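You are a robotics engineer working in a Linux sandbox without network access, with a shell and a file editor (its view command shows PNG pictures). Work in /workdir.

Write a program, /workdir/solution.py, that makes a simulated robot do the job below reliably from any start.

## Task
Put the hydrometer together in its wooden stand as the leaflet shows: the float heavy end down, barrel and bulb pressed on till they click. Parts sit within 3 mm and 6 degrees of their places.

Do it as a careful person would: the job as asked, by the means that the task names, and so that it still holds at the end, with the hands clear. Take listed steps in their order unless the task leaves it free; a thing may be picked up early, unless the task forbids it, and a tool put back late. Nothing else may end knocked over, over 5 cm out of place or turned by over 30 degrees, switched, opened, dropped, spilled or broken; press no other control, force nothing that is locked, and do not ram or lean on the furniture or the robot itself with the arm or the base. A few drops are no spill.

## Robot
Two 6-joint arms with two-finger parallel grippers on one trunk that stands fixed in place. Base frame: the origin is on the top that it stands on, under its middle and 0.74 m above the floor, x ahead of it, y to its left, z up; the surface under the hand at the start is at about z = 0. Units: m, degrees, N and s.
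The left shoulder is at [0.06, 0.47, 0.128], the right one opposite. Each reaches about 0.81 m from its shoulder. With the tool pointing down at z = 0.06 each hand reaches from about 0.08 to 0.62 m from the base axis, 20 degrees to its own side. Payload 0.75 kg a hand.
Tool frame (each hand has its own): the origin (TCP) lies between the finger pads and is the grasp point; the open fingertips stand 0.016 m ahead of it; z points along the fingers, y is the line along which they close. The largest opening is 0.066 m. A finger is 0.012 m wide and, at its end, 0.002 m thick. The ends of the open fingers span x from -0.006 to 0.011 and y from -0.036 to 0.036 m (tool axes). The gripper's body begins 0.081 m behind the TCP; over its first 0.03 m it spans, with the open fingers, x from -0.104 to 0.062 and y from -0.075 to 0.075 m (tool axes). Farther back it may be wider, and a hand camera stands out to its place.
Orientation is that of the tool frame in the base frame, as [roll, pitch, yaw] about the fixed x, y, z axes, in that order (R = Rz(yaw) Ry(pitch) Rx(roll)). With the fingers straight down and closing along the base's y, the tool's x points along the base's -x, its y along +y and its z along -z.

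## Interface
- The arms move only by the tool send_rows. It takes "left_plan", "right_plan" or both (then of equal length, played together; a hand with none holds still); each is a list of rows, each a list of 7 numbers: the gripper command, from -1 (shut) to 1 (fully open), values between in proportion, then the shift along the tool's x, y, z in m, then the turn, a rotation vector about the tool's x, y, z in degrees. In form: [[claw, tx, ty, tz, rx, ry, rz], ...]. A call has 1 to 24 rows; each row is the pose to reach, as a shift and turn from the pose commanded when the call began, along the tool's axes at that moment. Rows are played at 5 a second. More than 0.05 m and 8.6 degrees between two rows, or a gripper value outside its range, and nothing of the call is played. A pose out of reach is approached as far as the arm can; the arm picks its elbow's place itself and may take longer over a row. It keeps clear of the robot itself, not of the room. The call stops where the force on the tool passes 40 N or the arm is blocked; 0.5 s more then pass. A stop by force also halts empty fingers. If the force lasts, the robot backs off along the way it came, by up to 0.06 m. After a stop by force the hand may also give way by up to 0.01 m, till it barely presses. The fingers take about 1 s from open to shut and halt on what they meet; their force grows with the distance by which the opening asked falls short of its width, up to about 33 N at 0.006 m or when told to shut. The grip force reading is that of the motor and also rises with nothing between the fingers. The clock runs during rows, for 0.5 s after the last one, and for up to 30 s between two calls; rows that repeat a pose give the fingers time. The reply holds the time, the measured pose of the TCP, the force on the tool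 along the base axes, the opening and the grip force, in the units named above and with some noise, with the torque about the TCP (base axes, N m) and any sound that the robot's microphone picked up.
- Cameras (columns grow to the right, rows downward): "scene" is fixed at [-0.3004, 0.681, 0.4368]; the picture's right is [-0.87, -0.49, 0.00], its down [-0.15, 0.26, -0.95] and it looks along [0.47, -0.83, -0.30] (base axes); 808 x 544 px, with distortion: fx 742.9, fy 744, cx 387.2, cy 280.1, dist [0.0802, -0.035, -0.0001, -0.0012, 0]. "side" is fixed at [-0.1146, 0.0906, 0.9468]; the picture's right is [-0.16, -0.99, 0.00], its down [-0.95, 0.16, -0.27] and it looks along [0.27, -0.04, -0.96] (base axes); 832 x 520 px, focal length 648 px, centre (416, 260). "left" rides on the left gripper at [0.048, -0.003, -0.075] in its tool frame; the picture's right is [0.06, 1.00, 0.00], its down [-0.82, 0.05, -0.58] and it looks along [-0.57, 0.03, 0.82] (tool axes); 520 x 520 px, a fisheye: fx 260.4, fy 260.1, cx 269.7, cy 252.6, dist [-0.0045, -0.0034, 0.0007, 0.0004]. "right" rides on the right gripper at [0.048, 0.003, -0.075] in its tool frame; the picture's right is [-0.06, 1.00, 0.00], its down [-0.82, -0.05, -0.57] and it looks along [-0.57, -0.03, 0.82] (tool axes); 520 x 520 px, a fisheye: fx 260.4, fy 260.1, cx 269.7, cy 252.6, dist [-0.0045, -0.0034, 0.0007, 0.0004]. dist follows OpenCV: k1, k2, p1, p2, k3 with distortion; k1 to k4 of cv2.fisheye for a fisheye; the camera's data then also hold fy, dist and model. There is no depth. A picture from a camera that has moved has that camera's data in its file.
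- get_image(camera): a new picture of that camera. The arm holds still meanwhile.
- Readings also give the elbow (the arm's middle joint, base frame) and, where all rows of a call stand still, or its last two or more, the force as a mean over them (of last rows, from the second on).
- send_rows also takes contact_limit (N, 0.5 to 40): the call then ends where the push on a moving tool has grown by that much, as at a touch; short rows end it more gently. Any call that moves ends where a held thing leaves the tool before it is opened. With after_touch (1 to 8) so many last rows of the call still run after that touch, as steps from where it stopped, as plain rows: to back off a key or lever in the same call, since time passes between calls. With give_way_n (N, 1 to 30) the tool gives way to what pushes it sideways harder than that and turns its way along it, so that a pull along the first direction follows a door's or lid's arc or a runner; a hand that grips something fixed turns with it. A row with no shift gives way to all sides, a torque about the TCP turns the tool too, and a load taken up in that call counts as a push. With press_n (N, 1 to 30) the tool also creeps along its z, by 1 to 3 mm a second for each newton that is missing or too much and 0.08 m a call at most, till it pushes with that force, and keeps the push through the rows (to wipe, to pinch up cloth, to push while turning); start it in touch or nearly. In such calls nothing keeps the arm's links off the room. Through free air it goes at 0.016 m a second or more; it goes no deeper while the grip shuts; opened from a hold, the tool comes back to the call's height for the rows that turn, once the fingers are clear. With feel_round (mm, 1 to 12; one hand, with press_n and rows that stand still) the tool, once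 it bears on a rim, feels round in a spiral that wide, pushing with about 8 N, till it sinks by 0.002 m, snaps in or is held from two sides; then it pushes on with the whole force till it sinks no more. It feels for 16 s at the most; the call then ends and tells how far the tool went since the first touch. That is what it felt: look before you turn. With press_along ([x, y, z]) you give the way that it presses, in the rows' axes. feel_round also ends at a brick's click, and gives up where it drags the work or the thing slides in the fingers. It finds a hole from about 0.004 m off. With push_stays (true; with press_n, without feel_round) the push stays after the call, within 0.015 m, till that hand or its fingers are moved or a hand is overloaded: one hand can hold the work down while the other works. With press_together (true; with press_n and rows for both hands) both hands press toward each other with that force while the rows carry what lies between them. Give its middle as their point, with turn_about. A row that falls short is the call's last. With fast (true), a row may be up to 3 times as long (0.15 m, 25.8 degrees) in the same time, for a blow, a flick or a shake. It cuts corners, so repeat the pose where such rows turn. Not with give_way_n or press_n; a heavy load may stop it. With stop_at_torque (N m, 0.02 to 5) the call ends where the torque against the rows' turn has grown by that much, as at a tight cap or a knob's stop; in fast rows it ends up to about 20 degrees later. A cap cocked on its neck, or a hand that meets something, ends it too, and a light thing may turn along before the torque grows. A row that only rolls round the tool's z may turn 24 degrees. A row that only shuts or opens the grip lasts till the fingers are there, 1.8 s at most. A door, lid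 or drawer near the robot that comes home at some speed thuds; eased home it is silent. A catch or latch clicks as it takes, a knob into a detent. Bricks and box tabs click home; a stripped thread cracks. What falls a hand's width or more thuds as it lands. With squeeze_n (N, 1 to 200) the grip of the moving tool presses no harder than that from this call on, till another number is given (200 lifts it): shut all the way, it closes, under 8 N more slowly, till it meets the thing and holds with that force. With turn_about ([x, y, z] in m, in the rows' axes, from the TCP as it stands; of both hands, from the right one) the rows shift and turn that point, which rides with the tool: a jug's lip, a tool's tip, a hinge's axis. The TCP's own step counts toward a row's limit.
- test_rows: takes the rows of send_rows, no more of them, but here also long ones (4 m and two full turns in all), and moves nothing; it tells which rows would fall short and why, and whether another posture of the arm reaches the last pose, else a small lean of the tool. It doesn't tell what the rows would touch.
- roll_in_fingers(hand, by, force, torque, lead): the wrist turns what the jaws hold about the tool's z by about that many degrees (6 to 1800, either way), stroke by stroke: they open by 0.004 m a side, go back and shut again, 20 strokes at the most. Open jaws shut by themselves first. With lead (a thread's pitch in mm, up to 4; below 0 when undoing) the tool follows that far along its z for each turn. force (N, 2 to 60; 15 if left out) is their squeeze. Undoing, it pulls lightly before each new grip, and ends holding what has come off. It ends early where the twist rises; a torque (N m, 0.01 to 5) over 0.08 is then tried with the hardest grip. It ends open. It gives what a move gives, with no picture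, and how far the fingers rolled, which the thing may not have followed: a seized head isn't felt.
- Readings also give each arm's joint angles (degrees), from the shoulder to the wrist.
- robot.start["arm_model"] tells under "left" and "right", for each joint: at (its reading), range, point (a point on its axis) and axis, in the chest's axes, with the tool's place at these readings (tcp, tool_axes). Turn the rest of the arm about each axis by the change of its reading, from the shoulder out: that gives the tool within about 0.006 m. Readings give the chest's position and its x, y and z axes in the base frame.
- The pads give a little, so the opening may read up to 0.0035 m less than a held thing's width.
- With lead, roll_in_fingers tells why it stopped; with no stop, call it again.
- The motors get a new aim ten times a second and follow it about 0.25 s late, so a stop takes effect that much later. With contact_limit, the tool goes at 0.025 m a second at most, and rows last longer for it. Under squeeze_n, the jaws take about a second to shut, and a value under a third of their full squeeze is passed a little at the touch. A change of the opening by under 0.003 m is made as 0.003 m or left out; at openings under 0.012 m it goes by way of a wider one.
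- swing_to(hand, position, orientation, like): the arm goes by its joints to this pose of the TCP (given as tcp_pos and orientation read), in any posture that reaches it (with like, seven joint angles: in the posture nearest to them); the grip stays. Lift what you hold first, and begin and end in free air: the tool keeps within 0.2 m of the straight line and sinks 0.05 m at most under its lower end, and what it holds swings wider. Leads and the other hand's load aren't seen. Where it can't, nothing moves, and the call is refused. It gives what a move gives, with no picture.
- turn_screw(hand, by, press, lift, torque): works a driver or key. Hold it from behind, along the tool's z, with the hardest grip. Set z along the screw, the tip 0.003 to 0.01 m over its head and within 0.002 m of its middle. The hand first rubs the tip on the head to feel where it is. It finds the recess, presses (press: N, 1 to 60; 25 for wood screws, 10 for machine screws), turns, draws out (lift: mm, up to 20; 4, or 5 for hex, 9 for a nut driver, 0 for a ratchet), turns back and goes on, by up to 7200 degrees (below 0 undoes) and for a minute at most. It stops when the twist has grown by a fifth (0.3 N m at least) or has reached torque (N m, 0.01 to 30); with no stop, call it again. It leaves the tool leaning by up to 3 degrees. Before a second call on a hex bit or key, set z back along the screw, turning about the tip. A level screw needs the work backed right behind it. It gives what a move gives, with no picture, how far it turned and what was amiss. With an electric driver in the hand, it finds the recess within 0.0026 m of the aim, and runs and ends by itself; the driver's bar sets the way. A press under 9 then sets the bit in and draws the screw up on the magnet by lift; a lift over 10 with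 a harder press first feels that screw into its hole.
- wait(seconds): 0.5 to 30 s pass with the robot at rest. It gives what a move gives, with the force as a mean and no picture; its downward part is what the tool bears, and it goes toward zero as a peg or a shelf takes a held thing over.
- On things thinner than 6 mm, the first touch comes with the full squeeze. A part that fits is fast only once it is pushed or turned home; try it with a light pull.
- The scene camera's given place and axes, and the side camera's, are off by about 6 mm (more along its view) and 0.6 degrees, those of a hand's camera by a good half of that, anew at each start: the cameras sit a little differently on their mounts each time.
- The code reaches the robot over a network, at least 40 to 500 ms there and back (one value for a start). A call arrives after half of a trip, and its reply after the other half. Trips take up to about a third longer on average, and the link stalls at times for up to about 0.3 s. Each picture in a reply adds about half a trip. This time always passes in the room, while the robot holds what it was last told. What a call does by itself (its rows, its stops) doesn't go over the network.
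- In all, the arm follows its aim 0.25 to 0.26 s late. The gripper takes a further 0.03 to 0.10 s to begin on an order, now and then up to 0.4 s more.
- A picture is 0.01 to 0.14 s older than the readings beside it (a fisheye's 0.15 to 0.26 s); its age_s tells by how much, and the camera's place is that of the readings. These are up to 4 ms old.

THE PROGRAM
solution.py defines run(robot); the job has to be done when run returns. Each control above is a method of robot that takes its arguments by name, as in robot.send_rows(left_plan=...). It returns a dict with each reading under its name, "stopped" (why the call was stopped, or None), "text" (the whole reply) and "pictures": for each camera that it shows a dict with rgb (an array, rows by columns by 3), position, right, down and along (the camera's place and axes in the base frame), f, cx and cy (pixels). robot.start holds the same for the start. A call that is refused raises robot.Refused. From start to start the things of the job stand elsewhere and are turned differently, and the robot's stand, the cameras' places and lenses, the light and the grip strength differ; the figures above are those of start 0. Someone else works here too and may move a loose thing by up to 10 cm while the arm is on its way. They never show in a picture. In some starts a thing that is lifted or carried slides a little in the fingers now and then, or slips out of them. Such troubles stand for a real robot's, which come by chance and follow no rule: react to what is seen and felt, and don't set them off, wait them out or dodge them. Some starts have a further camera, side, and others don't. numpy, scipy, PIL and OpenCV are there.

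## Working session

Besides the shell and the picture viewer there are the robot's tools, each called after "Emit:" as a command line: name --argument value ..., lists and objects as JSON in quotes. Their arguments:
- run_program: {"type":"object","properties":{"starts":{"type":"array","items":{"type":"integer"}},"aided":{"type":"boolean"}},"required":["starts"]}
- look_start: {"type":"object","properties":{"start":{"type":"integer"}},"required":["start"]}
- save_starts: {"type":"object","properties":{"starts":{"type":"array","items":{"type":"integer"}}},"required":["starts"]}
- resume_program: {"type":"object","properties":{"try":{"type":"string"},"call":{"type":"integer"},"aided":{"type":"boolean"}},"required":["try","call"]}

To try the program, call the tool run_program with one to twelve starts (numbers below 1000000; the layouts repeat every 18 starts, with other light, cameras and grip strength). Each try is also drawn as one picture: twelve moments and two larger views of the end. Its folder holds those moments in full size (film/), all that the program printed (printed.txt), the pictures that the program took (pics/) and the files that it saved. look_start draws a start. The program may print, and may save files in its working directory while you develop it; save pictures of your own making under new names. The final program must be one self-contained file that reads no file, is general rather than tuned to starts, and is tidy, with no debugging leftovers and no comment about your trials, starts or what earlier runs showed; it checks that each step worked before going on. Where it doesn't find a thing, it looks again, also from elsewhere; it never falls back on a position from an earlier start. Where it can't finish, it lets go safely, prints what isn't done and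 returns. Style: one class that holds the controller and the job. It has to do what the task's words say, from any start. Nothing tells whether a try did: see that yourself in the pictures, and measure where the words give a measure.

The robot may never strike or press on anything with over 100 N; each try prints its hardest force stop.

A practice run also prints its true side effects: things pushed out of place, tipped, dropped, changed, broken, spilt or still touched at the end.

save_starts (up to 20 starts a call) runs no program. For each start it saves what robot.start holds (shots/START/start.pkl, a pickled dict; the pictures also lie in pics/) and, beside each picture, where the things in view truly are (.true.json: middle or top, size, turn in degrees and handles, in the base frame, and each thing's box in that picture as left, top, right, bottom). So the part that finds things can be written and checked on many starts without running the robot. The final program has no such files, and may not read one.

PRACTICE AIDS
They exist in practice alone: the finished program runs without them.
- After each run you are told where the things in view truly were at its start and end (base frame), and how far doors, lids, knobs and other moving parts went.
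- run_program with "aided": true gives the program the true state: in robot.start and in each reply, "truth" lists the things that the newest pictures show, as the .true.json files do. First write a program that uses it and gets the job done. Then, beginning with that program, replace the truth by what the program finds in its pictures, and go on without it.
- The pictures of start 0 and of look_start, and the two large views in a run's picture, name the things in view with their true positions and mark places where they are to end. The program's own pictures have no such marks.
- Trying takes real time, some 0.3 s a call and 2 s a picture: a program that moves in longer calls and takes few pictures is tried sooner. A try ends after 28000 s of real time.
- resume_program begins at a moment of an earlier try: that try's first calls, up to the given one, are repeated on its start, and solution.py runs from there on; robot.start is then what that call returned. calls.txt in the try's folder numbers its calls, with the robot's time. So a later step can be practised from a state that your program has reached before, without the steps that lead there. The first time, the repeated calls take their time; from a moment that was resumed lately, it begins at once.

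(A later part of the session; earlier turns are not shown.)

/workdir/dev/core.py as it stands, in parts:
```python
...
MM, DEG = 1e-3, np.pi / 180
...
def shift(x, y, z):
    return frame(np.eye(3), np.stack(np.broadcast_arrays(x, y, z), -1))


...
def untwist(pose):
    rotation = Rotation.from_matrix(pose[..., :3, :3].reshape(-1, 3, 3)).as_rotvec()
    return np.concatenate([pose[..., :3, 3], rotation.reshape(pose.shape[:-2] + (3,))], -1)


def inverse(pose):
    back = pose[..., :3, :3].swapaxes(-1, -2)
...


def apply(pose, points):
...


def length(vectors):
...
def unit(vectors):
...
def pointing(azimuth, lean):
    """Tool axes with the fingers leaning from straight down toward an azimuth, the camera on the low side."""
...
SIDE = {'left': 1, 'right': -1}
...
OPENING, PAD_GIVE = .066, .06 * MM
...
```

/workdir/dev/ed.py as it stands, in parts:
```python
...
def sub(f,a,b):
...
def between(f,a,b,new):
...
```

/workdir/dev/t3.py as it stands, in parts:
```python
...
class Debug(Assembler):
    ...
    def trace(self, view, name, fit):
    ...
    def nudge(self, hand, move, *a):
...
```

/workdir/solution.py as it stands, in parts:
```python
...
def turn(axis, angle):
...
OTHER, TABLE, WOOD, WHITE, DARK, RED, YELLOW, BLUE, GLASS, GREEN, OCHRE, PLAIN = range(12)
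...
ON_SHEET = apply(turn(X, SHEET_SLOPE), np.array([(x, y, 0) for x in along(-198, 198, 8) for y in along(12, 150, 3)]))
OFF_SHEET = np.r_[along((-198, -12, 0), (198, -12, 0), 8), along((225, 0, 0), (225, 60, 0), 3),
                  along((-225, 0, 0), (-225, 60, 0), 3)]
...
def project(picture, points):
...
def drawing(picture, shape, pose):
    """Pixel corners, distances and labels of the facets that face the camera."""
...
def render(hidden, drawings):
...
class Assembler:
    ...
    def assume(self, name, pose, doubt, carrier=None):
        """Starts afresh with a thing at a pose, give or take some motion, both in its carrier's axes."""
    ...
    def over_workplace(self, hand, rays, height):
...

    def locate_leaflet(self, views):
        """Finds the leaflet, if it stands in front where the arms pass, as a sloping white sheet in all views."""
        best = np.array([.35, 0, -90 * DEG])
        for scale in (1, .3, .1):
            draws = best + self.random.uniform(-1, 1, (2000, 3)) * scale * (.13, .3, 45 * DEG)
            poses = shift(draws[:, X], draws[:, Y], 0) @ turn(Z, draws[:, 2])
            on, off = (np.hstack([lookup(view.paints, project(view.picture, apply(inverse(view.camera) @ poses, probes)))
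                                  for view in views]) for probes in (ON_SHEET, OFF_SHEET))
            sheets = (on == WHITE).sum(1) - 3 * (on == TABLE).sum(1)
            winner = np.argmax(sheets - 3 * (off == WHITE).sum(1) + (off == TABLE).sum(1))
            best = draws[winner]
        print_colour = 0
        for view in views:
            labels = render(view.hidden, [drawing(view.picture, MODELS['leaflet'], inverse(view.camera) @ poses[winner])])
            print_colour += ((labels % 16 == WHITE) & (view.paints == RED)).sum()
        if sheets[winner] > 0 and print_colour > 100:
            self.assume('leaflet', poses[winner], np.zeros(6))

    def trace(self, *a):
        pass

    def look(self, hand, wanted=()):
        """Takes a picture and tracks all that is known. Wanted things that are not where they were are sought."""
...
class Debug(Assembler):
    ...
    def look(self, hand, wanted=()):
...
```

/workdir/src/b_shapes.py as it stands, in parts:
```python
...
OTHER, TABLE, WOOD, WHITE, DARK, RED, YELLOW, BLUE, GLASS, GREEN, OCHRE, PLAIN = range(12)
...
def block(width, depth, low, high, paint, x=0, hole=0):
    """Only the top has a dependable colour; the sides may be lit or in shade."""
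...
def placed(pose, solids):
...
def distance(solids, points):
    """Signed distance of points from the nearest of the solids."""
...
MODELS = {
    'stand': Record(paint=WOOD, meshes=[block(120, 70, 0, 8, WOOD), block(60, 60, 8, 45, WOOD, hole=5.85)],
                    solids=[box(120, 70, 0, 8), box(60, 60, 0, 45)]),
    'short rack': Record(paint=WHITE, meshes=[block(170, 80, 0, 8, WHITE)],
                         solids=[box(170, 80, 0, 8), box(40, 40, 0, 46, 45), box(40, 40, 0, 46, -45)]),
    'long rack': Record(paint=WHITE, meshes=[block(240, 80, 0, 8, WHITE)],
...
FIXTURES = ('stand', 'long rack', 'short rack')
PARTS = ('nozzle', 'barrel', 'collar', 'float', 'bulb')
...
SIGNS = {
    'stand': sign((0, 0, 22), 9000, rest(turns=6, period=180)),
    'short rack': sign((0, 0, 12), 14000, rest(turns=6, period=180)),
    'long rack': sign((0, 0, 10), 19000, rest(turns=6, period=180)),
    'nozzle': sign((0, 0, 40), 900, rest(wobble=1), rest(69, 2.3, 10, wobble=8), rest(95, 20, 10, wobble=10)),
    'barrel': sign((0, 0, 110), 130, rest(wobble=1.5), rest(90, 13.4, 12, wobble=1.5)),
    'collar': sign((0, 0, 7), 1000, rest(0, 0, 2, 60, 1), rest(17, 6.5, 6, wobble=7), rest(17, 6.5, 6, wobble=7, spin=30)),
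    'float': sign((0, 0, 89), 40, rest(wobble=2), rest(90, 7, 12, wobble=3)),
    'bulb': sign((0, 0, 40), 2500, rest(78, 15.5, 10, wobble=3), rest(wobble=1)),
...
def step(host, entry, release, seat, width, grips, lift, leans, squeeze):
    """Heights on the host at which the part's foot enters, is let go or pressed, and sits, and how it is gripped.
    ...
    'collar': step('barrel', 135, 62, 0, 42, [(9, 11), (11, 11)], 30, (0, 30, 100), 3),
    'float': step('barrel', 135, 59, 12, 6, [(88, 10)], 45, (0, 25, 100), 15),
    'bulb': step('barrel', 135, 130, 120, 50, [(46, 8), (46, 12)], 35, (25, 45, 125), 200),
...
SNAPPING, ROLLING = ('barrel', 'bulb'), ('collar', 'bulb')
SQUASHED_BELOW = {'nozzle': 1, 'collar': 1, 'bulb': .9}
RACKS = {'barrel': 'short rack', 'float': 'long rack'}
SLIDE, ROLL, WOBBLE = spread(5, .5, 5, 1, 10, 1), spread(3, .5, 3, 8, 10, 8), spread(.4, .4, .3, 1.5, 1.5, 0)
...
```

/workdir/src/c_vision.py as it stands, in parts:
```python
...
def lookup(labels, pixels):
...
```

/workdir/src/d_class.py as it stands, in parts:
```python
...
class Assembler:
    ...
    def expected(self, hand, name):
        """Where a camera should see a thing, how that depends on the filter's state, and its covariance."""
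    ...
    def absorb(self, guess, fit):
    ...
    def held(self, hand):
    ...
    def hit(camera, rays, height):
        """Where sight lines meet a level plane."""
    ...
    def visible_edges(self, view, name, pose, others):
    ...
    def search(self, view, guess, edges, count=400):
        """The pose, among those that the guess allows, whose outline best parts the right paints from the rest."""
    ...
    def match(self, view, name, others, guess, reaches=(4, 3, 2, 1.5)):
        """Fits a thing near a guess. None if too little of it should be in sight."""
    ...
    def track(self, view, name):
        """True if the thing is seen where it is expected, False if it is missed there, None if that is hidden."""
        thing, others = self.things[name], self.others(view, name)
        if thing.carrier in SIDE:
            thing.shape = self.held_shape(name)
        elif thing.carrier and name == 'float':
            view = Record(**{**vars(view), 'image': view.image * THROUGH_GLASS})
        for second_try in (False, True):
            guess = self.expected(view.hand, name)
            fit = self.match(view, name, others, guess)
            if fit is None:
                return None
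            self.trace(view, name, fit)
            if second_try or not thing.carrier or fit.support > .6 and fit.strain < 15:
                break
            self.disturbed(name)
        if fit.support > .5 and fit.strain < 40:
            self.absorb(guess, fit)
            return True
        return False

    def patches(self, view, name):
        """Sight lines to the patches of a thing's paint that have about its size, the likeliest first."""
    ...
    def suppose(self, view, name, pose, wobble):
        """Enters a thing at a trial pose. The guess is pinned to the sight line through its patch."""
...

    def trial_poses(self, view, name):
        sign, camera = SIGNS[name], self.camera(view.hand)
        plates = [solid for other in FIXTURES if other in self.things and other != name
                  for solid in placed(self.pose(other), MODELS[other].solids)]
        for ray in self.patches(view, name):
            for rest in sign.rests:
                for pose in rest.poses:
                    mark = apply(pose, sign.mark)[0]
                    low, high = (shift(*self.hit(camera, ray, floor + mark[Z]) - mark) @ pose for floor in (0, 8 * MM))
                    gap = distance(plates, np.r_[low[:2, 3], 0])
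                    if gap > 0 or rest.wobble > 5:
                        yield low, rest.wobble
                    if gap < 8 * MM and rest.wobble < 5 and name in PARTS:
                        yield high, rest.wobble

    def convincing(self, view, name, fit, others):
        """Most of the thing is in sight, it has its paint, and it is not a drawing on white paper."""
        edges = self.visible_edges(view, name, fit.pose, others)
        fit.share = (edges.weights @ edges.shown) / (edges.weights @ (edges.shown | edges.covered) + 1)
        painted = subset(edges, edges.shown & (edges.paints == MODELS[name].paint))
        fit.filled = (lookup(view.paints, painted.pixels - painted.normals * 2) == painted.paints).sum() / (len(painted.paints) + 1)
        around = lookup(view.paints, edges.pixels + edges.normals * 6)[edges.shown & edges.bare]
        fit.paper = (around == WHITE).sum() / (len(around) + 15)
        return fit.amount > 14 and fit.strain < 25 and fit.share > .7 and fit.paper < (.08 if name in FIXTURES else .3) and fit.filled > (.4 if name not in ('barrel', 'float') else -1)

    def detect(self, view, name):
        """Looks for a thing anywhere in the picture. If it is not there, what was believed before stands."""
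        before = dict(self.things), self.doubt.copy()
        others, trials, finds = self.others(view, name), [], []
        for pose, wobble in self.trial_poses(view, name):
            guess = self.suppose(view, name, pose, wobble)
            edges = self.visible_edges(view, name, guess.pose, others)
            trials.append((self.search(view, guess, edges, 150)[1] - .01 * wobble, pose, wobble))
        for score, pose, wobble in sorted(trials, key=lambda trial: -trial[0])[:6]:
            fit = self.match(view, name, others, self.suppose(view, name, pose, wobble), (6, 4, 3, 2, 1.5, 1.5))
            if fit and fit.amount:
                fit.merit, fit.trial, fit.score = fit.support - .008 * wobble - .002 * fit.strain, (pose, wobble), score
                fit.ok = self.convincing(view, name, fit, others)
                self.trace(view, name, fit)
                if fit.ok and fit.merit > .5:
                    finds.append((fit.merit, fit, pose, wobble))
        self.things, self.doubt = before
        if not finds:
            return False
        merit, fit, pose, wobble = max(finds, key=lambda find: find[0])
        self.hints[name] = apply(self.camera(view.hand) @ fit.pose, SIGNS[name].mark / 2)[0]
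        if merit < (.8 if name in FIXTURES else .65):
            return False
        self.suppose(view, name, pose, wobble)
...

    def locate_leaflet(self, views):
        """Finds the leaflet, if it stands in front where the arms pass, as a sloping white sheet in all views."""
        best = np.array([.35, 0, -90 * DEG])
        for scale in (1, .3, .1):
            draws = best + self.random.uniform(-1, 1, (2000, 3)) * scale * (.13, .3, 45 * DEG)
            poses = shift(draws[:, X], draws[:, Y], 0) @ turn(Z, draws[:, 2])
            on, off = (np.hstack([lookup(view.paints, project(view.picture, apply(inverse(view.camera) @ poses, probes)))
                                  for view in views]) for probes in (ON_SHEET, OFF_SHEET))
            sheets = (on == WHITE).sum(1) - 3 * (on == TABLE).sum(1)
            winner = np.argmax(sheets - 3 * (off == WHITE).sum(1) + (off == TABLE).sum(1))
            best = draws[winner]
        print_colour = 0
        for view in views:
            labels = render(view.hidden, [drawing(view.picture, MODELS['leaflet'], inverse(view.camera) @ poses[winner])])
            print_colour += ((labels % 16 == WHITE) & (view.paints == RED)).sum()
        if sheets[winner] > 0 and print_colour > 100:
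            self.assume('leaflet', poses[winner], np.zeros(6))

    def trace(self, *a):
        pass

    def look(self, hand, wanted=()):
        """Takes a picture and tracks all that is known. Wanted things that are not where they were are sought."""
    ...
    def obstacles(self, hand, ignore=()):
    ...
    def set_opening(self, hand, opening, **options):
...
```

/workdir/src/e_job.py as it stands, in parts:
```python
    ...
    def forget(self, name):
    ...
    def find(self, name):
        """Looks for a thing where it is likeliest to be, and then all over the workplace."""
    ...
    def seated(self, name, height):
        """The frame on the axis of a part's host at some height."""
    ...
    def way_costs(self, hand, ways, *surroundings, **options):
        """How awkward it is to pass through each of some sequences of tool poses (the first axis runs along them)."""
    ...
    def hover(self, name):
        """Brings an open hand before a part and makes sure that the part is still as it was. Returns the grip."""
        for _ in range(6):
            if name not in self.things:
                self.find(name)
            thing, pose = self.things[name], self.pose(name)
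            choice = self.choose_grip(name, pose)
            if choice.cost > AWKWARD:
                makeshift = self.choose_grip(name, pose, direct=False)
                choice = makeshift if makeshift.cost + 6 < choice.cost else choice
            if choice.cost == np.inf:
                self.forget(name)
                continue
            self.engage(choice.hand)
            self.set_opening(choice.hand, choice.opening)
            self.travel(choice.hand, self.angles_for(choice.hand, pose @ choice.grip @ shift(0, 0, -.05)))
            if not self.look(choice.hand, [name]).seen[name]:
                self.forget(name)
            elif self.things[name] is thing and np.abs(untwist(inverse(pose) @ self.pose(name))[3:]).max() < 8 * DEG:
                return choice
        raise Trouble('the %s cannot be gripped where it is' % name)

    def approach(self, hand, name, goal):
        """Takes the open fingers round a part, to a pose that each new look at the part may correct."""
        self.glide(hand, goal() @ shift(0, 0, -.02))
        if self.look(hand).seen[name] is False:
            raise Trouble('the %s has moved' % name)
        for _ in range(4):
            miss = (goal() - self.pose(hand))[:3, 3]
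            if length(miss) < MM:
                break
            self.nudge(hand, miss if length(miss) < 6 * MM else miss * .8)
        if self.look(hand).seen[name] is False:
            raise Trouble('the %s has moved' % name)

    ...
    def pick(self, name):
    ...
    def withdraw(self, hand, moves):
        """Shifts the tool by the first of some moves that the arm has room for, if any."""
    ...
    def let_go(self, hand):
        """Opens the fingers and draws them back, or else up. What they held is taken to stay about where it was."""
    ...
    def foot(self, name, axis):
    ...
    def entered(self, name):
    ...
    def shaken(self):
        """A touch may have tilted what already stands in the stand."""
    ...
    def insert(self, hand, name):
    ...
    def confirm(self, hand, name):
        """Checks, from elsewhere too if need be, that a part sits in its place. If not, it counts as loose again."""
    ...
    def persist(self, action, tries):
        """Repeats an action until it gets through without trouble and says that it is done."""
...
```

```bash
cd /workdir; sed -n 251,500p src/e_job.py; cat src/f_run.py; cat dev/build.py; cat dev/t3.py dev/t9.py dev/t4.py dev/t10.py dev/ed.py
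```

```text
        """The frame at which a part enters its host, turned so that the fingers close along its y axis."""
        mouth = self.seated(name, STEPS[name].entry)
        across = (inverse(mouth) @ self.pose(hand))[:2, Y]
        return mouth @ turn(Z, np.arctan2(-across[X], across[Y]))

    def lower(self, hand, name, axis, end, stride=2 * MM):
        """Lowers the held part step by step, steering its foot along a frame's z axis. False if it meets something."""
        arm, foot = self.arms[hand], self.foot(name, axis)
        behind, free = 0, np.inf
        while foot[Z] > end:
            drop = min(stride, max(foot[Z] - end, 2 * MM))
            self.nudge(hand, axis[:3, :3] @ np.r_[-foot[:2], -drop])
            before, foot = foot, self.foot(name, axis)
            behind = max(0, behind + drop - before[Z] + foot[Z])
            if before[Z] - foot[Z] > .7 * drop:
                behind, free = behind / 2, arm.force[Z]
            if behind > 13 * MM or behind > 3.5 * MM and arm.force[Z] > free + 3.5:
                return False
        return True

    def back_off(self, hand, name, axis, height):
        """Lifts the held part off what it touched. It ends by coming down a little, which takes up the joints' play."""
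        self.shaken()
        for rise in (height + 8 * MM, height):
            self.glide(hand, self.aligned(name, axis @ shift(0, 0, rise)), .005)

    def shaken(self):
        """A touch may have tilted what already stands in the stand."""
        for name, thing in self.things.items():
            if thing.carrier in MODELS:
                self.loosen(name, WOBBLE * (.3 if name == 'nozzle' else 1))

    def drop_in(self, hand, name, offset):
        """Brings the held part's foot straight down into its host."""
        task = STEPS[name]
        self.glide(hand, self.aligned(name, self.mouth(hand, name) @ shift(0, 0, 14 * MM)))
        for end in (5 * MM, max(task.release - task.entry, -5 * MM)):
            self.check_hold(hand, name)
            if not self.lower(hand, name, self.mouth(hand, name) @ shift(*offset, 0), end):
                return False
        return True

    def hook_on(self, hand, name, offset):
        """Brings a snug mouth over a neck: tilted, its low edge catches behind the neck, and then it is set upright."""
        for foot in HOOK_STARTS:
            self.glide(hand, self.aligned(name, self.mouth(hand, name) @ foot))
        for end in (7 * MM, -3 * MM):
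            self.check_hold(hand, name)
            self.lower(hand, name, self.mouth(hand, name) @ HOOK_LINE @ shift(*offset, 0), end)
        for foot in HOOK_ENDS:
            self.glide(hand, self.aligned(name, self.mouth(hand, name) @ foot))
            if self.foot(name, self.mouth(hand, name))[Z] > MM:
                return False
        return self.entered(name)

    def enter(self, hand, name):
        """Carries the held part to its host and into it. After each touch on the rim it lifts, looks and aims anew."""
        task, grip = STEPS[name], inverse(self.things[name].pose)
        spin = self.place_options(hand, name, grip[None], self.arms[hand].wide)[0][0]
        self.travel(hand, self.angles_for(hand, self.seated(name, task.entry + 25 * MM) @ spin @ grip))
        for offset in PECKS:
            if name == 'bulb':
                self.disturbed(name)
            self.check_hold(hand, name)
            if (self.hook_on if name == 'bulb' else self.drop_in)(hand, name, offset) or 'snap' in self.heard:
                return
            self.back_off(hand, name, self.mouth(hand, name), 16 * MM)
        raise Trouble('the %s does not go in' % name)

    def slide_down(self, hand, name):
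        """Lowers a part that fits loosely as far as the fingers can follow it."""
        task = STEPS[name]
        for _ in range(4):
            self.lower(hand, name, self.seated(name, 0), task.release, 5 * MM)
            height = self.foot(name, self.seated(name, 0))[Z]
            if height < task.release + 5 * MM:
                return
            self.back_off(hand, name, self.seated(name, 0), height + 6 * MM)
            self.check_hold(hand, name)

    def plumb(self, hand, name):
        """Lowers a part until it hangs right over the place that it will sink to, with the fingers off the rim."""
        task = STEPS[name]
        fingertips = apply(inverse(self.things[name].pose), finger_balls(0)[:, :3])[:, Z].min()
        release = task.entry - fingertips + 6 * MM
        self.lower(hand, name, self.seated(name, 0), release + 13 * MM, 5 * MM)
        for patience in np.linspace(.6, 1.4, 6):
            self.check_hold(hand, name)
            drift = self.mouth(hand, name)[:3, :3] @ (FLOAT_DRIFT * (1, SIDE[hand], 1))
            axis = shift(*self.seated(name, task.seat)[:3, 3] - (0, 0, task.seat) - drift)
            self.lower(hand, name, axis, release)
            if length(self.foot(name, axis)[:2]) < patience * MM:
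                return
            self.back_off(hand, name, axis, release + 9 * MM)
        self.lower(hand, name, axis, release)

    def push(self, hand, name):
        """Pushes harder and harder until the joint clicks, each joint aimed so that the push stays straight."""
        arm, seat = self.arms[hand], self.seated(name, STEPS[name].seat)
        goal = self.angles_for(hand, self.aligned(name, shift(*self.pose('stand')[:2, 3], seat[Z, 3])))
        eased = goal + arm.sag
        for force in range(-3, 31, 3):
            aim = eased - jacobian(hand, goal)[Z] * force / STIFFNESS
            pushed = self.play(hand, np.linspace(arm.aim, aim, 4)[[1, 2, 3, 3]])
            if 'snap' in self.heard or not pushed or self.foot(name, seat)[Z] < -4 * MM or arm.force[Z] > 33:
                break
        self.play(hand, np.linspace(arm.aim, arm.angles + arm.sag, 3)[[1, 2, 2]])

    def press(self, hand, name):
        for _ in range(3):
            self.push(hand, name)
            if 'snap' in self.heard:
                return
            self.shaken()
            self.disturbed(name)
            self.check_hold(hand, name)
        if self.entered(name):
            self.let_go(hand)
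        raise Trouble('the %s did not click' % name)

    def well_held(self, hand, name):
        """The camera has the part in sight, and the arm can take it to its place with this grip."""
        arm, held, (least, _, most) = self.arms[hand], self.things[name].pose, STEPS[name].leans
        lean = np.arctan2(-held[X, Z], -held[Z, Z])
        return (arm.misses < 3 and least - 15 * DEG < lean < most + 15 * DEG
                and self.place_options(hand, name, inverse(held)[None], arm.wide)[1][0] < np.inf)

    def insert(self, hand, name):
        self.heard = ''
        if not self.entered(name):
            if not self.well_held(hand, name):
                return self.set_down(hand, name)
            self.enter(hand, name)
        {'nozzle': self.slide_down, 'collar': self.slide_down, 'float': self.plumb}.get(name, self.press)(hand, name)
        self.let_go(hand)
        self.shaken()
        self.confirm(hand, name)

    def confirm(self, hand, name):
        """Checks, from elsewhere too if need be, that a part sits in its place. If not, it counts as loose again."""
        task, left = STEPS[name], self.things[name].pose
        seat = self.seated(name, task.seat)
        spin = np.arctan2(*(inverse(seat) @ left)[[Y, X], X])
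        self.assume(name, shift(0, 0, task.seat) @ turn(Z, spin), spread(1, 1, 1, 1.5, 1.5, 20), task.host)
        for azimuth in (None, 150 * DEG, 210 * DEG, 180 * DEG):
            if azimuth:
                hand = self.view_spot(SIDE, apply(seat, SIGNS[name].mark)[0], .13, 50 * DEG, azimuth) or hand
            if self.look(hand).seen[name] and abs(self.foot(name, self.seated(name, task.seat))[Z]) < 3 * MM:
                self.done.append(name)
                return
        self.assume(name, left, spread(2, 2, 15, 3, 3, 10))
        raise Trouble('the %s is not seen in its place' % name)

    def leaning(self):
        """How far the bulb's middle is from the stand's axis, as seen from two sides."""
        self.shaken()
        for azimuth in (135 * DEG, 225 * DEG):
            hand = self.view_spot(SIDE, self.pose('stand')[:3, 3] + (0, 0, .14), .16, 30 * DEG, azimuth)
            if not hand or False in map(self.look(hand).seen.get, SNAPPING):
                raise Trouble('the hydrometer does not look whole')
        return (apply(self.pose('bulb'), SIGNS['bulb'].mark)[0] - self.pose('stand')[:3, 3]) * (1, 1, 0)

    def straighten(self):
        """The snapped joints keep any slight tilt. A light pinch across the lean sets the bulb over the stand."""
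        spot = STEPS['bulb'].grips[0]
        for _ in range(6):
            miss = self.leaning()
            if length(miss) < UPRIGHT:
                return True
            middle = (self.pose('bulb') @ shift(0, 0, spot.height))[:3, 3] - miss * min(1, 4 * MM / length(miss))
            azimuths, leans = (values.ravel() * DEG for values in np.meshgrid((90, 270), np.arange(0, 50, 10)))
            grips = pointing(np.arctan2(miss[Y], miss[X]) + azimuths, leans) @ inverse(spot.pad)
            ways = np.array([shift(*middle) @ grips @ shift(0, 0, -back) for back in (0, .06)])
            costs = {hand: self.way_costs(hand, ways, OPENING, self.obstacles(hand, ('bulb',))) + np.abs(leans - 20 * DEG)
                     for hand in SIDE}
            hand = min(SIDE, key=lambda one: costs[one].min())
            if costs[hand].min() == np.inf:
                break
            offset = shift(*-self.pose('bulb')[:3, 3]) @ ways[0, costs[hand].argmin()]
            self.engage(hand)
            self.travel(hand, self.angles_for(hand, ways[1, costs[hand].argmin()]))
            self.approach(hand, 'bulb', lambda: shift(*self.pose('bulb')[:3, 3]) @ offset)
            self.set_opening(hand, 0, squeeze_n=4)
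            self.arms[hand].wide = OPENING
            self.let_go(hand)
        raise Trouble('the hydrometer leans in its stand')

    # ------------------------------------------------------------ the job

    def recover(self):
        """After trouble: frees the hands from wherever they are. A part that is still held is kept."""
        for hand, arm in self.arms.items():
            name = self.held(hand)
            if name:
                self.set_opening(hand, 0)
                if arm.opening < .6 * arm.shut:
                    self.forget(name)
                    self.let_go(hand)
                elif not self.entered(name):
                    self.withdraw(hand, np.array([(0, 0, .02), (0, 0, .01)]))
            elif self.pose(hand)[Z, 3] < .27:
                self.let_go(hand)
        self.shaken()

    def persist(self, action, tries):
        """Repeats an action until it gets through without trouble and says that it is done."""
        troubled = False
        for self.setbacks in range(tries):
            try:
                if troubled:
                    troubled = False
                    self.recover()
                if action():
                    return True
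            except (Trouble, self.robot.Refused) as trouble:
                print('Trouble:', trouble)
                troubled = True
                if isinstance(trouble, Missing):
                    break
        return False

    def mount(self, name):
        holder = self.things[name].carrier if name in self.things else None
        self.insert(holder if holder in SIDE else self.pick(name), name)
        return name in self.done

    def retire(self, hand):
        """Leaves what a hand still holds on the table or on its host, and takes the hand out of the way."""
        name = self.held(hand)
        if name and self.entered(name):
            self.let_go(hand)
        elif name:
            self.set_down(hand, name)
        self.travel(hand, self.parking(hand))
        return True

    def work(self):
        stages = [('the parts are not all found', self.survey, 2)]
        stages += [('the %s is not in its place' % name, partial(self.mount, name), 10) for name in PARTS]
        stages += [('the hydrometer is not seen to stand upright', self.straighten, 3)]
        undone = [words for words, _, _ in stages]
        for words, action, tries in stages:
            if not self.persist(action, tries):
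                break
            undone.remove(words)
        for hand in SIDE:
            if not self.persist(partial(self.retire, hand), 3):
                undone.append('the %s hand is not put away' % hand)
        print('Not done: ' + '; '.join(undone) if undone else 'The hydrometer is assembled.')


def run(robot):
    Assembler(robot).work()
"""build.py [tail.py ...]: concatenates src parts (+ dev tails) into solution.py and dev/core.py"""
import sys,glob
core=''.join(open(f).read() for f in sorted(glob.glob('/workdir/src/?_*.py')))
open('/workdir/dev/core.py','w').write(core)
open('/workdir/solution.py','w').write(core+''.join(open('/workdir/dev/'+f).read() for f in sys.argv[1:]))


import pickle, time, traceback, functools
np.set_printoptions(precision=1, suppress=True, linewidth=200)
TRUE = {'nozzle': 'rubber nozzle', 'collar': 'yellow collar', 'float': 'striped float', 'barrel': 'clear barrel', 'bulb': 'red rubber bulb',
        'leaflet': 'leaflet', 'short rack': 'drying rack', 'long rack': 'long drying rack'}
MID = dict(nozzle=.0295, barrel=.0675, collar=.007, float=.0475, bulb=.036)
LOG = open('log.txt', 'w', buffering=1)


def log(*a, **k):
    print(*a, file=LOG, **k)


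class Recorder:
    def __init__(self, robot):
        self.robot, self.start, self.Refused, self.calls = robot, robot.start, robot.Refused, 0
        self.truth = {t['name']: t for t in robot.start.get('truth') or []}
        self.time, self.fresh = 0, {}

    def __getattr__(self, name):
        def call(**k):
            r = getattr(self.robot, name)(**k)
            self.calls += 1
            self.time = r.get('time', self.time)
            if name == 'get_image': self.fresh = {t['name']: t for t in r.get('truth') or []}
            self.truth.update({t['name']: t for t in r.get('truth') or []})
            odd = [(a, b) for a, b in r.items() if 'allow a turn' not in a and not a.startswith(('left_', 'right_', 'chest', 'text', 'truth', 'pictures', 'stopped', 'time', 'taken', 'stops so'))]
            if r.get('stopped') or odd:
                log('  !! call', self.calls, 't', self.time, r.get('stopped'), odd)
            return r
        return call


class Debug(Assembler):
    count, depth, views, fits = 0, 0, [], {}

    def trace(self, view, name, fit):
        self.fits[name] = '%.2f/%.0f' % (fit.support, fit.strain)

    def look(self, hand, wanted=()):
        self.fits = {}
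        before = pickle.dumps((self.things, self.arms, self.doubt, self.done))
        v = super().look(hand, wanted); R = self.robot; self.count += 1
        im = cv2.resize((255 * (v.picture['rgb'][:, :, ::-1] / 255.) ** .7).astype(np.uint8), None, fx=2, fy=2, interpolation=cv2.INTER_CUBIC)
        for n in self.things:
            if n == 'leaflet': continue
            e = self.visible_edges(v, n, self.expected(hand, n).pose, self.others(v, n))
            for u in e.pixels[e.shown]: cv2.circle(im, tuple(int(a * 16) for a in (u + .5) * 2 - .5), 14, (255, 0, 255) if v.seen[n] else (0, 0, 255), -1, shift=4)
        cv2.imwrite('look%02d.jpg' % self.count, im, [cv2.IMWRITE_JPEG_QUALITY, 85])
        pickle.dump(dict(before=before, hand=hand, wanted=wanted, picture=v.picture, truth=R.fresh), open('look%02d.pkl' % self.count, 'wb'))
        s = ' '.join((n[0] + 'r' if 'rack' in n else n[:3]) + {True: '+', False: '-'}[s] + (self.fits.get(n, '') if n in PARTS else '') for n, s in v.seen.items() if s is not None and (n in self.things or n in wanted))
        n = self.held(hand); extra = ''
        if n and TRUE[n] in R.fresh:
            t = R.fresh[TRUE[n]]; T = self.pose(n); host = STEPS[n].host
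            err = apply(T, np.array([[0, 0, MID[n]]]))[0] - t['centre']
            if host in MID and TRUE[host] in R.fresh and host in self.things:
                err = err - (apply(self.pose(host), np.array([[0, 0, MID[host]]]))[0] - R.fresh[TRUE[host]]['centre'])
                extra = ' htilt %.1f/%.1f' % (np.degrees(np.arccos(min(1, self.pose(host)[2, 2]))), R.fresh[TRUE[host]]['tilt'])
            extra = ' err %s tilt %.1f/%.1f' % (err / MM, np.degrees(np.arccos(T[2, 2])), t['tilt']) + extra
        log('  ' * self.depth + 'L%d c%d %s %s%s' % (self.count, R.calls, hand[0], s, extra))
        return v

    def nudge(self, hand, move, *a):
        super().nudge(hand, move, *a)
        n = self.held(hand)
        if n and (self.in_enter or self.in_plumb) and not self.in_hook_on:
            seat = self.seated(n, STEPS[n].entry if self.in_enter else STEPS[n].seat)
            if self.in_plumb: seat = shift(*seat[:3, 3])
            out = (inverse(seat) @ self.camera(hand))[:2, 3]
            foot = self.foot(n, seat @ turn(Z, np.arctan2(out[1], out[0]))) / MM
            if foot[2] < 3 or self.in_plumb and foot[2] < 55: log('  ' * self.depth + '. foot', n, foot, 'F %.1f' % self.arms[hand].force[2])

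    def leaning(self):
        m = super().leaning(); t = self.robot.truth
        log('  ' * self.depth + 'lean', m / MM, *([np.array(t[TRUE[n]]['centre']) / MM for n in ('nozzle', 'bulb')] if t else []))
        return m

    def play(self, hand, aims, **options):
        ok = super().play(hand, aims, **options)
        n = self.held(hand)
        if self.in_hook_on: log('  ' * self.depth + '. foot', self.foot(n, self.mouth(hand, n)) / MM, 'tilt %.1f' % np.degrees(np.arccos(self.pose(n)[2, 2])), 'F', self.arms[hand].force)
        if self.in_push: log('  ' * self.depth + '. tool', self.pose(hand)[:3, 3] / MM, 'foot', self.foot(n, self.seated(n, STEPS[n].seat)) / MM if n else '', 'F', self.arms[hand].force, 'w %.1f' % (self.arms[hand].opening / MM))
        return ok

    def choose_grip(self, name, pose, *a, **k):
        c = super().choose_grip(name, pose, *a, **k)
        if c.cost < np.inf:
            T = pose @ c.grip
            log('  ' * self.depth + 'grip', name, a, c.hand, 'c%.1f lean %.0f az %.0f open %.0f at' % (c.cost, np.degrees(np.arccos(-c.grip[2, 2])), np.degrees(np.arctan2(T[1, 2], T[0, 2])), c.opening / MM), pose[:3, 3] / MM)
        else: log('  ' * self.depth + 'grip', name, a, 'NONE', pose[:3, 3] / MM)
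        return c

    in_enter = in_hook_on = in_push = in_plumb = False


def traced(name):
    plain = getattr(Debug, name)

    def method(self, *a, **k):
        log('  ' * self.depth + '> %s %s c%d t%.0f' % (name, ' '.join(x for x in a if isinstance(x, str)), self.robot.calls, self.robot.time))
        self.depth += 1; setattr(self, 'in_' + name, True)
        try:
            return plain(self, *a, **k)
        except Trouble as t:
            if not getattr(t, 'told', 0): log('  ' * self.depth + 'TROUBLE', t, 'c%d' % self.robot.calls); t.told = 1
            raise
        finally:
            self.depth -= 1; setattr(self, 'in_' + name, False)
    setattr(Debug, name, method)


for _name in 'survey find pick set_down insert enter push hook_on slide_down confirm recover straighten plumb retire'.split():
    if hasattr(Debug, _name): traced(_name)


def run(robot):
    R = Recorder(robot); A = Debug(R); t = time.process_time()
    try:
        A.work()
    except Exception:
        traceback.print_exc(); traceback.print_exc(file=LOG)
    log('END calls', R.calls, 'time', R.time, 'looks', A.count, 'cpu %.0f' % (time.process_time() - t), A.done)


class Dropper(Debug):
    """Drops one part on its way (which part and where depend on the start's first reading)."""
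    dropped = False

    def enter(self, hand, name):
        if name == self.victim and not self.dropped:
            self.dropped = True; arm = self.arms[hand]; grip = inverse(self.things[name].pose)
            spin = self.place_options(hand, name, grip[None], arm.wide)[0][0]
            goal = self.angles_for(hand, self.seated(name, STEPS[name].entry + 25 * MM) @ spin @ grip)
            path, a = [], arm.angles
            for via in self.route(hand, goal):
                path += list(self.spaced(hand, a, via)); a = via
            self.follow(hand, np.array(path[:max(1, int(len(path) * self.share))]))
            log('DROP', name, 'at', self.pose(name)[:3, 3] / MM)
            arm.claw = 1.; self.play(hand, np.array([arm.aim] * 4)); arm.claw = -1.
            raise Trouble('dropped for a test')
        return super().enter(hand, name)


def run(robot):
    R = Recorder(robot); A = Dropper(R); t = time.process_time()
    import os; s = int(os.getcwd().split('start')[-1])
    A.victim, A.share = PARTS[s % 5], (.15, .45, .7)[s // 5 % 3]
    print('victim', A.victim, A.share)
    try:
        A.work()
    except Exception:
        traceback.print_exc(); traceback.print_exc(file=LOG)
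    log('END calls', R.calls, 'time', R.time, 'looks', A.count, 'cpu %.0f' % (time.process_time() - t), A.done)


def restore(robot, folder, n):
    d = pickle.load(open('/workdir/runs/%s/look%02d.pkl' % (folder, n), 'rb'))
    start = robot.start
    R = Recorder(robot); R.start = pickle.load(open('/workdir/shots/0/start.pkl', 'rb'))
    A = Debug(R); A.things, A.arms, A.doubt, A.done = pickle.loads(d['before'])
    return A, d['hand']




def run(robot):
    import os, json; s = int(os.getcwd().split('start')[-1])
    folder, n = json.load(open('/workdir/dev/resume.json'))[str(s)]
    A, hand = restore(robot, folder, n); R = A.robot; t = time.process_time()
    mount = A.mount
    A.survey = lambda: True
    A.mount = lambda name: name in A.done or mount(name)
    try:
        A.work()
    except Exception:
        traceback.print_exc(); traceback.print_exc(file=LOG)
    log('END calls', R.calls, 'time', R.time, 'looks', A.count, 'cpu %.0f' % (time.process_time() - t), A.done)
A_,B,C,D,E='/workdir/src/a_geometry.py','/workdir/src/b_shapes.py','/workdir/src/c_vision.py','/workdir/src/d_class.py','/workdir/src/e_job.py'
def sub(f,a,b):
    s=open(f).read(); assert s.count(a)==1,(f,s.count(a),a); open(f,'w').write(s.replace(a,b))
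def between(f,a,b,new):
    s=open(f).read(); assert s.count(a)==1,(f,s.count(a),a); i=s.index(a); j=s.index(b,i+1) if b else len(s); open(f,'w').write(s[:i]+new+s[j:])
```

```bash
cd /workdir/runs; for s in 179 182 186; do echo == $s; grep -n -E "set_down|TROUBLE|> pick|grip .*NONE|END" 043_start$s/log.txt | head -30; done; echo; grep -n -B8 -A3 "> set_down" 043_start182/log.txt | cut -c1-220 | head -60;  grep -n -B8 -A3 "> set_down" 043_start179/log.txt | cut -c1-220 | head -40
```

```text
== 179
12:> pick nozzle c28 t66
32:> pick barrel c71 t123
60:> pick collar c112 t177
80:> pick float c170 t259
105:> pick bulb c228 t331
106:  grip bulb () NONE [86.3 30.8 16.1]
113:  > set_down right bulb c242 t354
117:> pick bulb c257 t378
162:END calls 314 time 476.6 looks 59 cpu 48 ['nozzle', 'barrel', 'collar', 'float', 'bulb']
== 182
12:> pick nozzle c27 t74
31:> pick barrel c70 t151
58:> pick collar c109 t217
59:  grip collar () NONE [105.3  35.8   9. ]
66:  > set_down left collar c123 t249
89:> pick collar c136 t290
108:> pick float c182 t375
129:> pick bulb c232 t465
175:END calls 289 time 581.5 looks 57 cpu 62 ['nozzle', 'barrel', 'collar', 'float', 'bulb']
== 186
12:> pick nozzle c27 t71
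32:> pick barrel c70 t138
58:> pick collar c108 t205
80:> pick float c167 t304
107:> pick bulb c228 t395
153:END calls 282 time 494.3 looks 53 cpu 41 ['nozzle', 'barrel', 'collar', 'float', 'bulb']

58-> pick collar c109 t217
59-  grip collar () NONE [105.3  35.8   9. ]
60-  grip collar () left c4.7 lean 30 az -118 open 62 at [105.3  35.8   9. ]
61-  L25 c114 l sta+ lr+ noz+0.92/1 col+0.90/4 flo+0.82/2
62-  L26 c116 l sta+ lr- noz+0.92/0 col+0.90/0
63-  L27 c119 l sta+ lr+ noz+0.93/0 col+0.88/0
64-  L28 c123 l sta+ lr+ noz+0.93/0 col+0.90/1 err [ 0.9 -0.3  1. ] tilt 0.4/0.0 htilt 0.2/0.0
65-> insert left collar c123 t249
66:  > set_down left collar c123 t249
67-    grip collar () right c3.0 lean 30 az 120 open 62 at [280.  30.   0.]
68-    grip collar () left c3.5 lean 35 az -132 open 62 at [250. 330.   0.]
69-    grip collar () left c3.5 lean 35 az -147 open 62 at [220. 300.   0.]
105-> pick bulb c228 t331
106-  grip bulb () NONE [86.3 30.8 16.1]
107-  grip bulb () right c5.1 lean 40 az 109 open 66 at [86.3 30.8 16.1]
108-  L44 c233 r sta+ sr+ bul+0.92/1
109-  L45 c235 r sta+ sr+ bul+0.85/1
110-  L46 c238 r sta+ sr+ bul+0.80/2
111-  L47 c242 r sta+ sr+ bul+0.84/0 err [0.1 0.6 0.6] tilt 76.8/78.0 htilt 0.3/0.0
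112-> insert right bulb c242 t354
113:  > set_down right bulb c242 t354
114-    grip bulb () left c1.5 lean 45 az -119 open 66 at [280. -30.   0.]
115-    L48 c247 r lr+ bar+0.93/0 flo+0.79/0 bul+0.70/0 err [1.  0.5 0.8] tilt 0.2/1.0 htilt 0.3/0.0
116-    L49 c257 r sta+ lr+ sr+ noz+0.93/0 bar+0.89/0 col+0.66/0 flo+0.82/0 bul+0.91/0
```

```bash
cd /workdir/dev; cp -r ../src ../backups/src_before044; cat > e44.py <<'EOF'
from ed import *
sub(B,"'float': step('barrel', 135, 59, 12, 6, [(88, 10)], 45,","'float': step('barrel', 135, 59, 12, 6, [(88, 10), (88, 13)], 45,")
sub(B,"rest(wobble=2), rest(90, 7, 12, wobble=3)),","rest(wobble=2), rest(90, 7, 12, wobble=3), rest(70, 6, 12, wobble=12)),")
sub(B,"RACKS = {","PLATE_TOP, BLOCK_TOP = 8 * MM, 43 * MM\nRACKS = {")
between(D,"    def trial_poses(self, view, name):","    def convincing(",'''    def trial_poses(self, view, name):
        """Poses that would explain the patches of a thing's paint: on the table, on a fixture's plate or on its block."""
        sign, camera = SIGNS[name], self.camera(view.hand)
        fixtures = [solid for other in FIXTURES if other in self.things and other != name
                    for solid in placed(self.pose(other), MODELS[other].solids)]
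        for ray, rest in itertools.product(self.patches(view, name), sign.rests):
            level = rest.wobble < 5
            for pose in rest.poses:
                mark = apply(pose, sign.mark)[0]
                low, high, top = (shift(*self.hit(camera, ray, floor + mark[Z]) - mark) @ pose
                                  for floor in (0, PLATE_TOP, BLOCK_TOP))
                gap = distance(fixtures, np.r_[low[:2, 3], 0])
                if gap > 0 or not level:
                    yield low, rest.wobble
                if gap < 8 * MM and level and name in PARTS:
                    yield high, rest.wobble
                if distance(fixtures, np.r_[top[:2, 3], BLOCK_TOP]) < 5 * MM and name in PARTS and name not in RACKS:
                    yield top, rest.wobble + 4

''')
sub(E,'''            elif self.things[name] is thing and np.abs(untwist(inverse(pose) @ self.pose(name))[3:]).max() < 8 * DEG:
                return choice
''','''            elif self.things[name] is thing and abs(self.pose(name)[Z, 3] - pose[Z, 3]) < 4 * MM:
                if length(untwist(inverse(pose) @ self.pose(name))[3:]) < 9 * DEG:
                    return choice
''')
sub(E,'''            if length(miss) < MM:
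                break
            self.nudge(hand, miss if''','''            if length(miss) < MM or self.arms[hand].force[Z] > 14:
                break
            self.nudge(hand, miss if''')
between(E,"            azimuths, leans = (values.ravel() * DEG for values in np.meshgrid((90, 270)","            hand = min(SIDE, key",'''            azimuths, leans = (values.ravel() * DEG for values in np.meshgrid(range(0, 360, 10), range(-40, 61, 10)))
            grips = pointing(azimuths, leans) @ inverse(spot.pad)
            ways = np.array([shift(*middle) @ grips @ shift(0, 0, -back) for back in (0, .06)])
            askew = 6 * (1 - (grips[:, :3, Y] @ unit(miss)) ** 2) + np.abs(leans - 20 * DEG)
            costs = {hand: askew + self.way_costs(hand, ways, OPENING, self.obstacles(hand, ('bulb',))) for hand in SIDE}
''')
between(E,"    def recover(self):","    def persist(",'''    def lose(self, hand, name):
        """A part has left the fingers. Over its host it may have stayed there or sunk into its place."""
        if length(self.foot(name, self.seated(name, 0))[:2]) > 8 * MM:
            self.forget(name)
        self.let_go(hand)
        if name in self.things and name not in SNAPPING:
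            self.confirm(hand, name)

    def recover(self):
        """After trouble: frees the hands from wherever they are. A part that is still held is kept."""
        self.shaken()
        for hand, arm in self.arms.items():
            name = self.held(hand)
            if name:
                self.set_opening(hand, 0)
                if arm.opening < .6 * arm.shut:
                    self.lose(hand, name)
                elif not self.entered(name):
                    self.withdraw(hand, np.array([(0, 0, .02), (0, 0, .01)]))
            elif self.pose(hand)[Z, 3] < .27:
                self.let_go(hand)

''')
sub(E,'''        holder = self.things[name].carrier if name in self.things else None
        self.insert(holder if holder in SIDE else self.pick(name), name)
        return name in self.done
''','''        if name not in self.done:
            holder = self.things[name].carrier if name in self.things else None
            self.insert(holder if holder in SIDE else self.pick(name), name)
        return name in self.done
''')
EOF
python e44.py && python build.py t3.py && python -c "import core" && cat det1.py | head -60
```

```text
from surv import *
import time
def overlay(A,v,seen):
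    im=cv2.resize((255*(v.picture['rgb'][:,:,::-1]/255.)**.7).astype(np.uint8),None,fx=2,fy=2,interpolation=cv2.INTER_CUBIC)
    for n in A.things:
        e=A.visible_edges(v,n,A.expected(v.hand,n).pose,A.others(v,n))
        for u in e.pixels[e.shown]: cv2.circle(im,tuple(int(a*16) for a in (u+.5)*2-.5),16,(255,0,255) if seen.get(n) else (0,0,255),-1,shift=4)
    return im
MID=dict(nozzle=.0295,barrel=.0675,collar=.007,float=.0475,bulb=.036)
def err(A,n,s,truth,T=None):
    T=A.pose(n) if T is None else T
    if n=='stand': return (T[:3,3]-stand_pose(s)[:3,3])/MM
    t=truth.get(TRUE[n]) or layout(s).get(TRUE[n])
    if t is None: return np.full(3,np.nan)
    if n in MID: return (apply(T,np.array([[0,0,MID[n]]]))[0]-t['centre'])/MM
    return (T[:3,3]-true_pose(n,t)[:3,3])/MM
def survey(s,order=(0,1,2,3,4,5,6,7),verbose=0,log=None):
    D=load(s); A=Assembler(Replay(D)); ims=[]; out=[]; ws=[]
    def trace(view,n,f):
        e=err(A,n,s,D['truth'],A.camera(view.hand)@f.pose)
        if log is not None: log.append((n,length(e),f.support,f.merit,f.share,f.filled,f.strain,f.amount,f.score,s,k,f.paper,f.ok))
        if verbose: print('    %s err %s sup %.2f share %.2f fill %.2f strain %.0f amt %.0f score %.2f wob %s'%(n,e.round(),f.support,f.share,f.filled,f.strain,f.amount,f.score,f.trial[1]))
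    A.trace=trace
    for k in order:
        v=D['views'][k]; A.read(v['reply']); A.robot.shot=v['shot']; t=time.process_time(); old=dict(A.things)
        w=A.look(v['hand'],(*FIXTURES,'nozzle','collar','bulb')); ws.append(w)
        if k==order[-1]: A.locate_leaflet(ws)
        out.append(' '.join(n[:3]+('-' if not x else '+' if old.get(n) is A.things[n] else '*') for n,x in w.seen.items() if x is not None and n in A.things)+' %.0fs'%(time.process_time()-t))
        if verbose: print(k,out[-1]); ims.append(cv2.resize(overlay(A,w,w.seen)[:900],None,fx=.5,fy=.5,interpolation=cv2.INTER_AREA) if verbose==1 else overlay(A,w,w.seen)[:900])
    if verbose: cv2.imwrite('/workdir/v/a.png',grid(ims,4 if verbose==1 else 2))
    return A,D,out
if __name__=='__main__':
    if sys.argv[1]=='v':
        A,D,out=survey(int(sys.argv[2]),verbose=1)
    else:
        log=[]
        for s in range(int(sys.argv[1]),18,2):
            A,D,out=survey(s,log=log); base=np.zeros(3)
            print(s,'|'.join(o for o in out)); print('   ',s,' '.join('%s%s'%(n[:3],(err(A,n,s,D['truth'])-base).round().astype(int)) if n in A.things else n.upper()+' MISSING' for n in MODELS if n not in ('barrel','float')),'coltilt %.0f/%s'%(np.degrees(np.arccos(A.pose('collar')[2,2])) if 'collar' in A.things else -1,D['truth'][TRUE['collar']]['tilt']),flush=True)
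            A.trace=None; pickle.dump((A.things,A.arms,A.doubt),open('/workdir/v/state%d.pkl'%s,'wb'))
        pickle.dump(log,open('/workdir/v/log%s.pkl'%sys.argv[1],'wb'))
```

```bash
cd /workdir/dev; cat > e45.py <<'EOF'
from ed import *
sub(D,"            self.trace(view, name, fit)\n            if second_try","            if second_try")
sub(D,"    def trace(self, *a):\n        pass\n\n","")
between(D,"    def convincing(","    def locate_leaflet(",'''    def convincing(self, view, name, fit, others):
        """Most of the thing is in sight, it has its paint, and it is not a drawing on white paper."""
        edges, paint = self.visible_edges(view, name, fit.pose, others), MODELS[name].paint
        in_sight = (edges.weights @ edges.shown) / (edges.weights @ (edges.shown | edges.covered) + 1)
        within = lookup(view.paints, edges.pixels - edges.normals * 2)[edges.shown & (edges.paints == paint)]
        around = lookup(view.paints, edges.pixels + edges.normals * 6)[edges.shown & edges.bare]
        painted = name in RACKS or (within == paint).sum() > .4 * (len(within) + 1)
        on_paper = (around == WHITE).sum() >= (.08 if name in FIXTURES else .3) * (len(around) + 15)
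        return fit.amount > 14 and fit.strain < 25 and in_sight > .7 and painted and not on_paper

    def detect(self, view, name):
        """Looks for a thing anywhere in the picture. If it is not there, what was believed before stands."""
        before = dict(self.things), self.doubt.copy()
        others, trials, finds = self.others(view, name), [], []
        for pose, wobble in self.trial_poses(view, name):
            guess = self.suppose(view, name, pose, wobble)
            edges = self.visible_edges(view, name, guess.pose, others)
            trials.append((self.search(view, guess, edges, 150)[1] - .01 * wobble, pose, wobble))
        for _, pose, wobble in sorted(trials, key=lambda trial: -trial[0])[:6]:
            fit = self.match(view, name, others, self.suppose(view, name, pose, wobble), (6, 4, 3, 2, 1.5, 1.5))
            if fit and fit.amount and self.convincing(view, name, fit, others):
                finds.append((fit.support - .008 * wobble - .002 * fit.strain, fit, pose, wobble))
        self.things, self.doubt = before
        merit, fit, pose, wobble = max(finds, key=lambda find: find[0], default=(0, None, None, None))
        if merit > .5:
            self.hints[name] = apply(self.camera(view.hand) @ fit.pose, SIGNS[name].mark / 2)[0]
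        if merit < (.8 if name in FIXTURES else .65):
            return False
        self.suppose(view, name, pose, wobble)
        self.absorb(self.expected(view.hand, name), fit)
        return True

''')
sub(E,'''        for self.setbacks in range(tries):
            try:
''','''        for attempt in range(tries):
            self.setbacks = attempt
            try:
''')
sub('/workdir/dev/t3.py','''    def trace(self, view, name, fit):
        self.fits[name] = '%.2f/%.0f' % (fit.support, fit.strain)
''','''    def match(self, view, name, *a):
        fit = super().match(view, name, *a)
        if fit and (len(a) == 2 or fit.support > float(self.fits.get(name, '0/').split('/')[0])): self.fits[name] = '%.2f/%.0f' % (fit.support, fit.strain)
        return fit
''')
EOF
python e45.py && python build.py && awk 'length>120{print FILENAME": "FNR": "length": "$0}' ../src/*.py
```

```text
../src/b_shapes.py: 141: 123:     'collar': sign((0, 0, 7), 1000, rest(0, 0, 2, 60, 1), rest(17, 6.5, 6, wobble=7), rest(17, 6.5, 6, wobble=7, spin=30)),
../src/d_class.py: 265: 122:         inside = self.over_workplace(view.hand, view.rays, 0) | self.over_workplace(view.hand, view.rays, sign.mark[0, Z])
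../src/d_class.py: 288: 122:         """Poses that would explain the patches of a thing's paint: on the table, on a fixture's plate or on its block."""
../src/d_class.py: 344: 121:             on, off = (np.hstack([lookup(view.paints, project(view.picture, apply(inverse(view.camera) @ poses, probes)))
../src/d_class.py: 351: 122:             labels = render(view.hidden, [drawing(view.picture, MODELS['leaflet'], inverse(view.camera) @ poses[winner])])
../src/d_class.py: 391: 124:             spots = np.array([(*xy, z) for xy in ring for z in np.linspace(size - half, half - size, int(half / size) + 1)])
../src/e_job.py: 60: 122:         return np.where(gaps > 0, 0, np.inf) + 3 * (np.exp(-np.abs(gaps) / (5 * MM)) + np.exp(-np.abs(rooms) / (2 * DEG)))
../src/e_job.py: 114: 123:                         choice = Record(cost=costs[best], hand=hand, grip=grips[best], height=spot.height, opening=opening)
../src/e_job.py: 426: 121:             costs = {hand: askew + self.way_costs(hand, ways, OPENING, self.obstacles(hand, ('bulb',))) for hand in SIDE}
```

```bash
cd /workdir/dev; cat > e46.py <<'EOF'
from ed import *
sub(B,"""    'collar': sign((0, 0, 7), 1000, rest(0, 0, 2, 60, 1), rest(17, 6.5, 6, wobble=7), rest(17, 6.5, 6, wobble=7, spin=30)),
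""","""    'collar': sign((0, 0, 7), 1000, rest(0, 0, 2, 60, 1), rest(17, 6.5, 6, wobble=7),
                   rest(17, 6.5, 6, wobble=7, spin=30)),
""")
sub(D,"""        inside = self.over_workplace(view.hand, view.rays, 0) | self.over_workplace(view.hand, view.rays, sign.mark[0, Z])
""","""        inside = np.any([self.over_workplace(view.hand, view.rays, height) for height in (0, sign.mark[0, Z])], 0)
""")
sub(D,"Poses that would explain the patches of a thing's paint: on the table, on a fixture's plate or on its block.","Poses that would explain the patches of a thing's paint: on the table, or on a fixture's plate or block.")
between(D,"    def locate_leaflet(","    def look(",'''    def locate_leaflet(self, views):
        """Finds the leaflet, if it stands in front where the arms pass, as a sloping white sheet in all views."""
        def paints_at(probes):
            return np.hstack([lookup(view.paints, project(view.picture, apply(inverse(view.camera) @ poses, probes)))
                              for view in views])

        best = np.array([.35, 0, -90 * DEG])
        for scale in (1, .3, .1):
            draws = best + self.random.uniform(-1, 1, (2000, 3)) * scale * (.13, .3, 45 * DEG)
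            poses = shift(draws[:, X], draws[:, Y], 0) @ turn(Z, draws[:, 2])
            on, off = paints_at(ON_SHEET), paints_at(OFF_SHEET)
            sheets = (on == WHITE).sum(1) - 3 * (on == TABLE).sum(1)
            winner = np.argmax(sheets - 3 * (off == WHITE).sum(1) + (off == TABLE).sum(1))
            best = draws[winner]
        printed = 0
        for view in views:
            sheet = drawing(view.picture, MODELS['leaflet'], inverse(view.camera) @ poses[winner])
            printed += ((render(view.hidden, [sheet]) % 16 == WHITE) & (view.paints == RED)).sum()
        if sheets[winner] > 0 and printed > 100:
            self.assume('leaflet', poses[winner], np.zeros(6))

''')
sub(D,"""            spots = np.array([(*xy, z) for xy in ring for z in np.linspace(size - half, half - size, int(half / size) + 1)])
""","""            heights = np.linspace(size - half, half - size, int(half / size) + 1)
            spots = np.array([(*xy, z) for xy in ring for z in heights])
""")
sub(E,"""        return np.where(gaps > 0, 0, np.inf) + 3 * (np.exp(-np.abs(gaps) / (5 * MM)) + np.exp(-np.abs(rooms) / (2 * DEG)))
""","""        nearness = np.exp(-np.abs(gaps) / (5 * MM)) + np.exp(-np.abs(rooms) / (2 * DEG))
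        return np.where(gaps > 0, 3 * nearness, np.inf)
""")
sub(E,"""grip=grips[best], height=spot.height, opening=opening)
""","""grip=grips[best], height=spot.height,
                                        opening=opening)
""")
sub(E,"""            costs = {hand: askew + self.way_costs(hand, ways, OPENING, self.obstacles(hand, ('bulb',))) for hand in SIDE}
""","""            costs = {one: askew + self.way_costs(one, ways, OPENING, self.obstacles(one, ('bulb',))) for one in SIDE}
""")
EOF
python e46.py && python build.py && awk 'length>120{print FILENAME": "FNR": "length": "$0}' ../src/*.py; python -m pyflakes ../solution.py 2>&1 | head; wc ../solution.py
```

```text
python3.13: No module named pyflakes
 1600 10336 85598 ../solution.py
```

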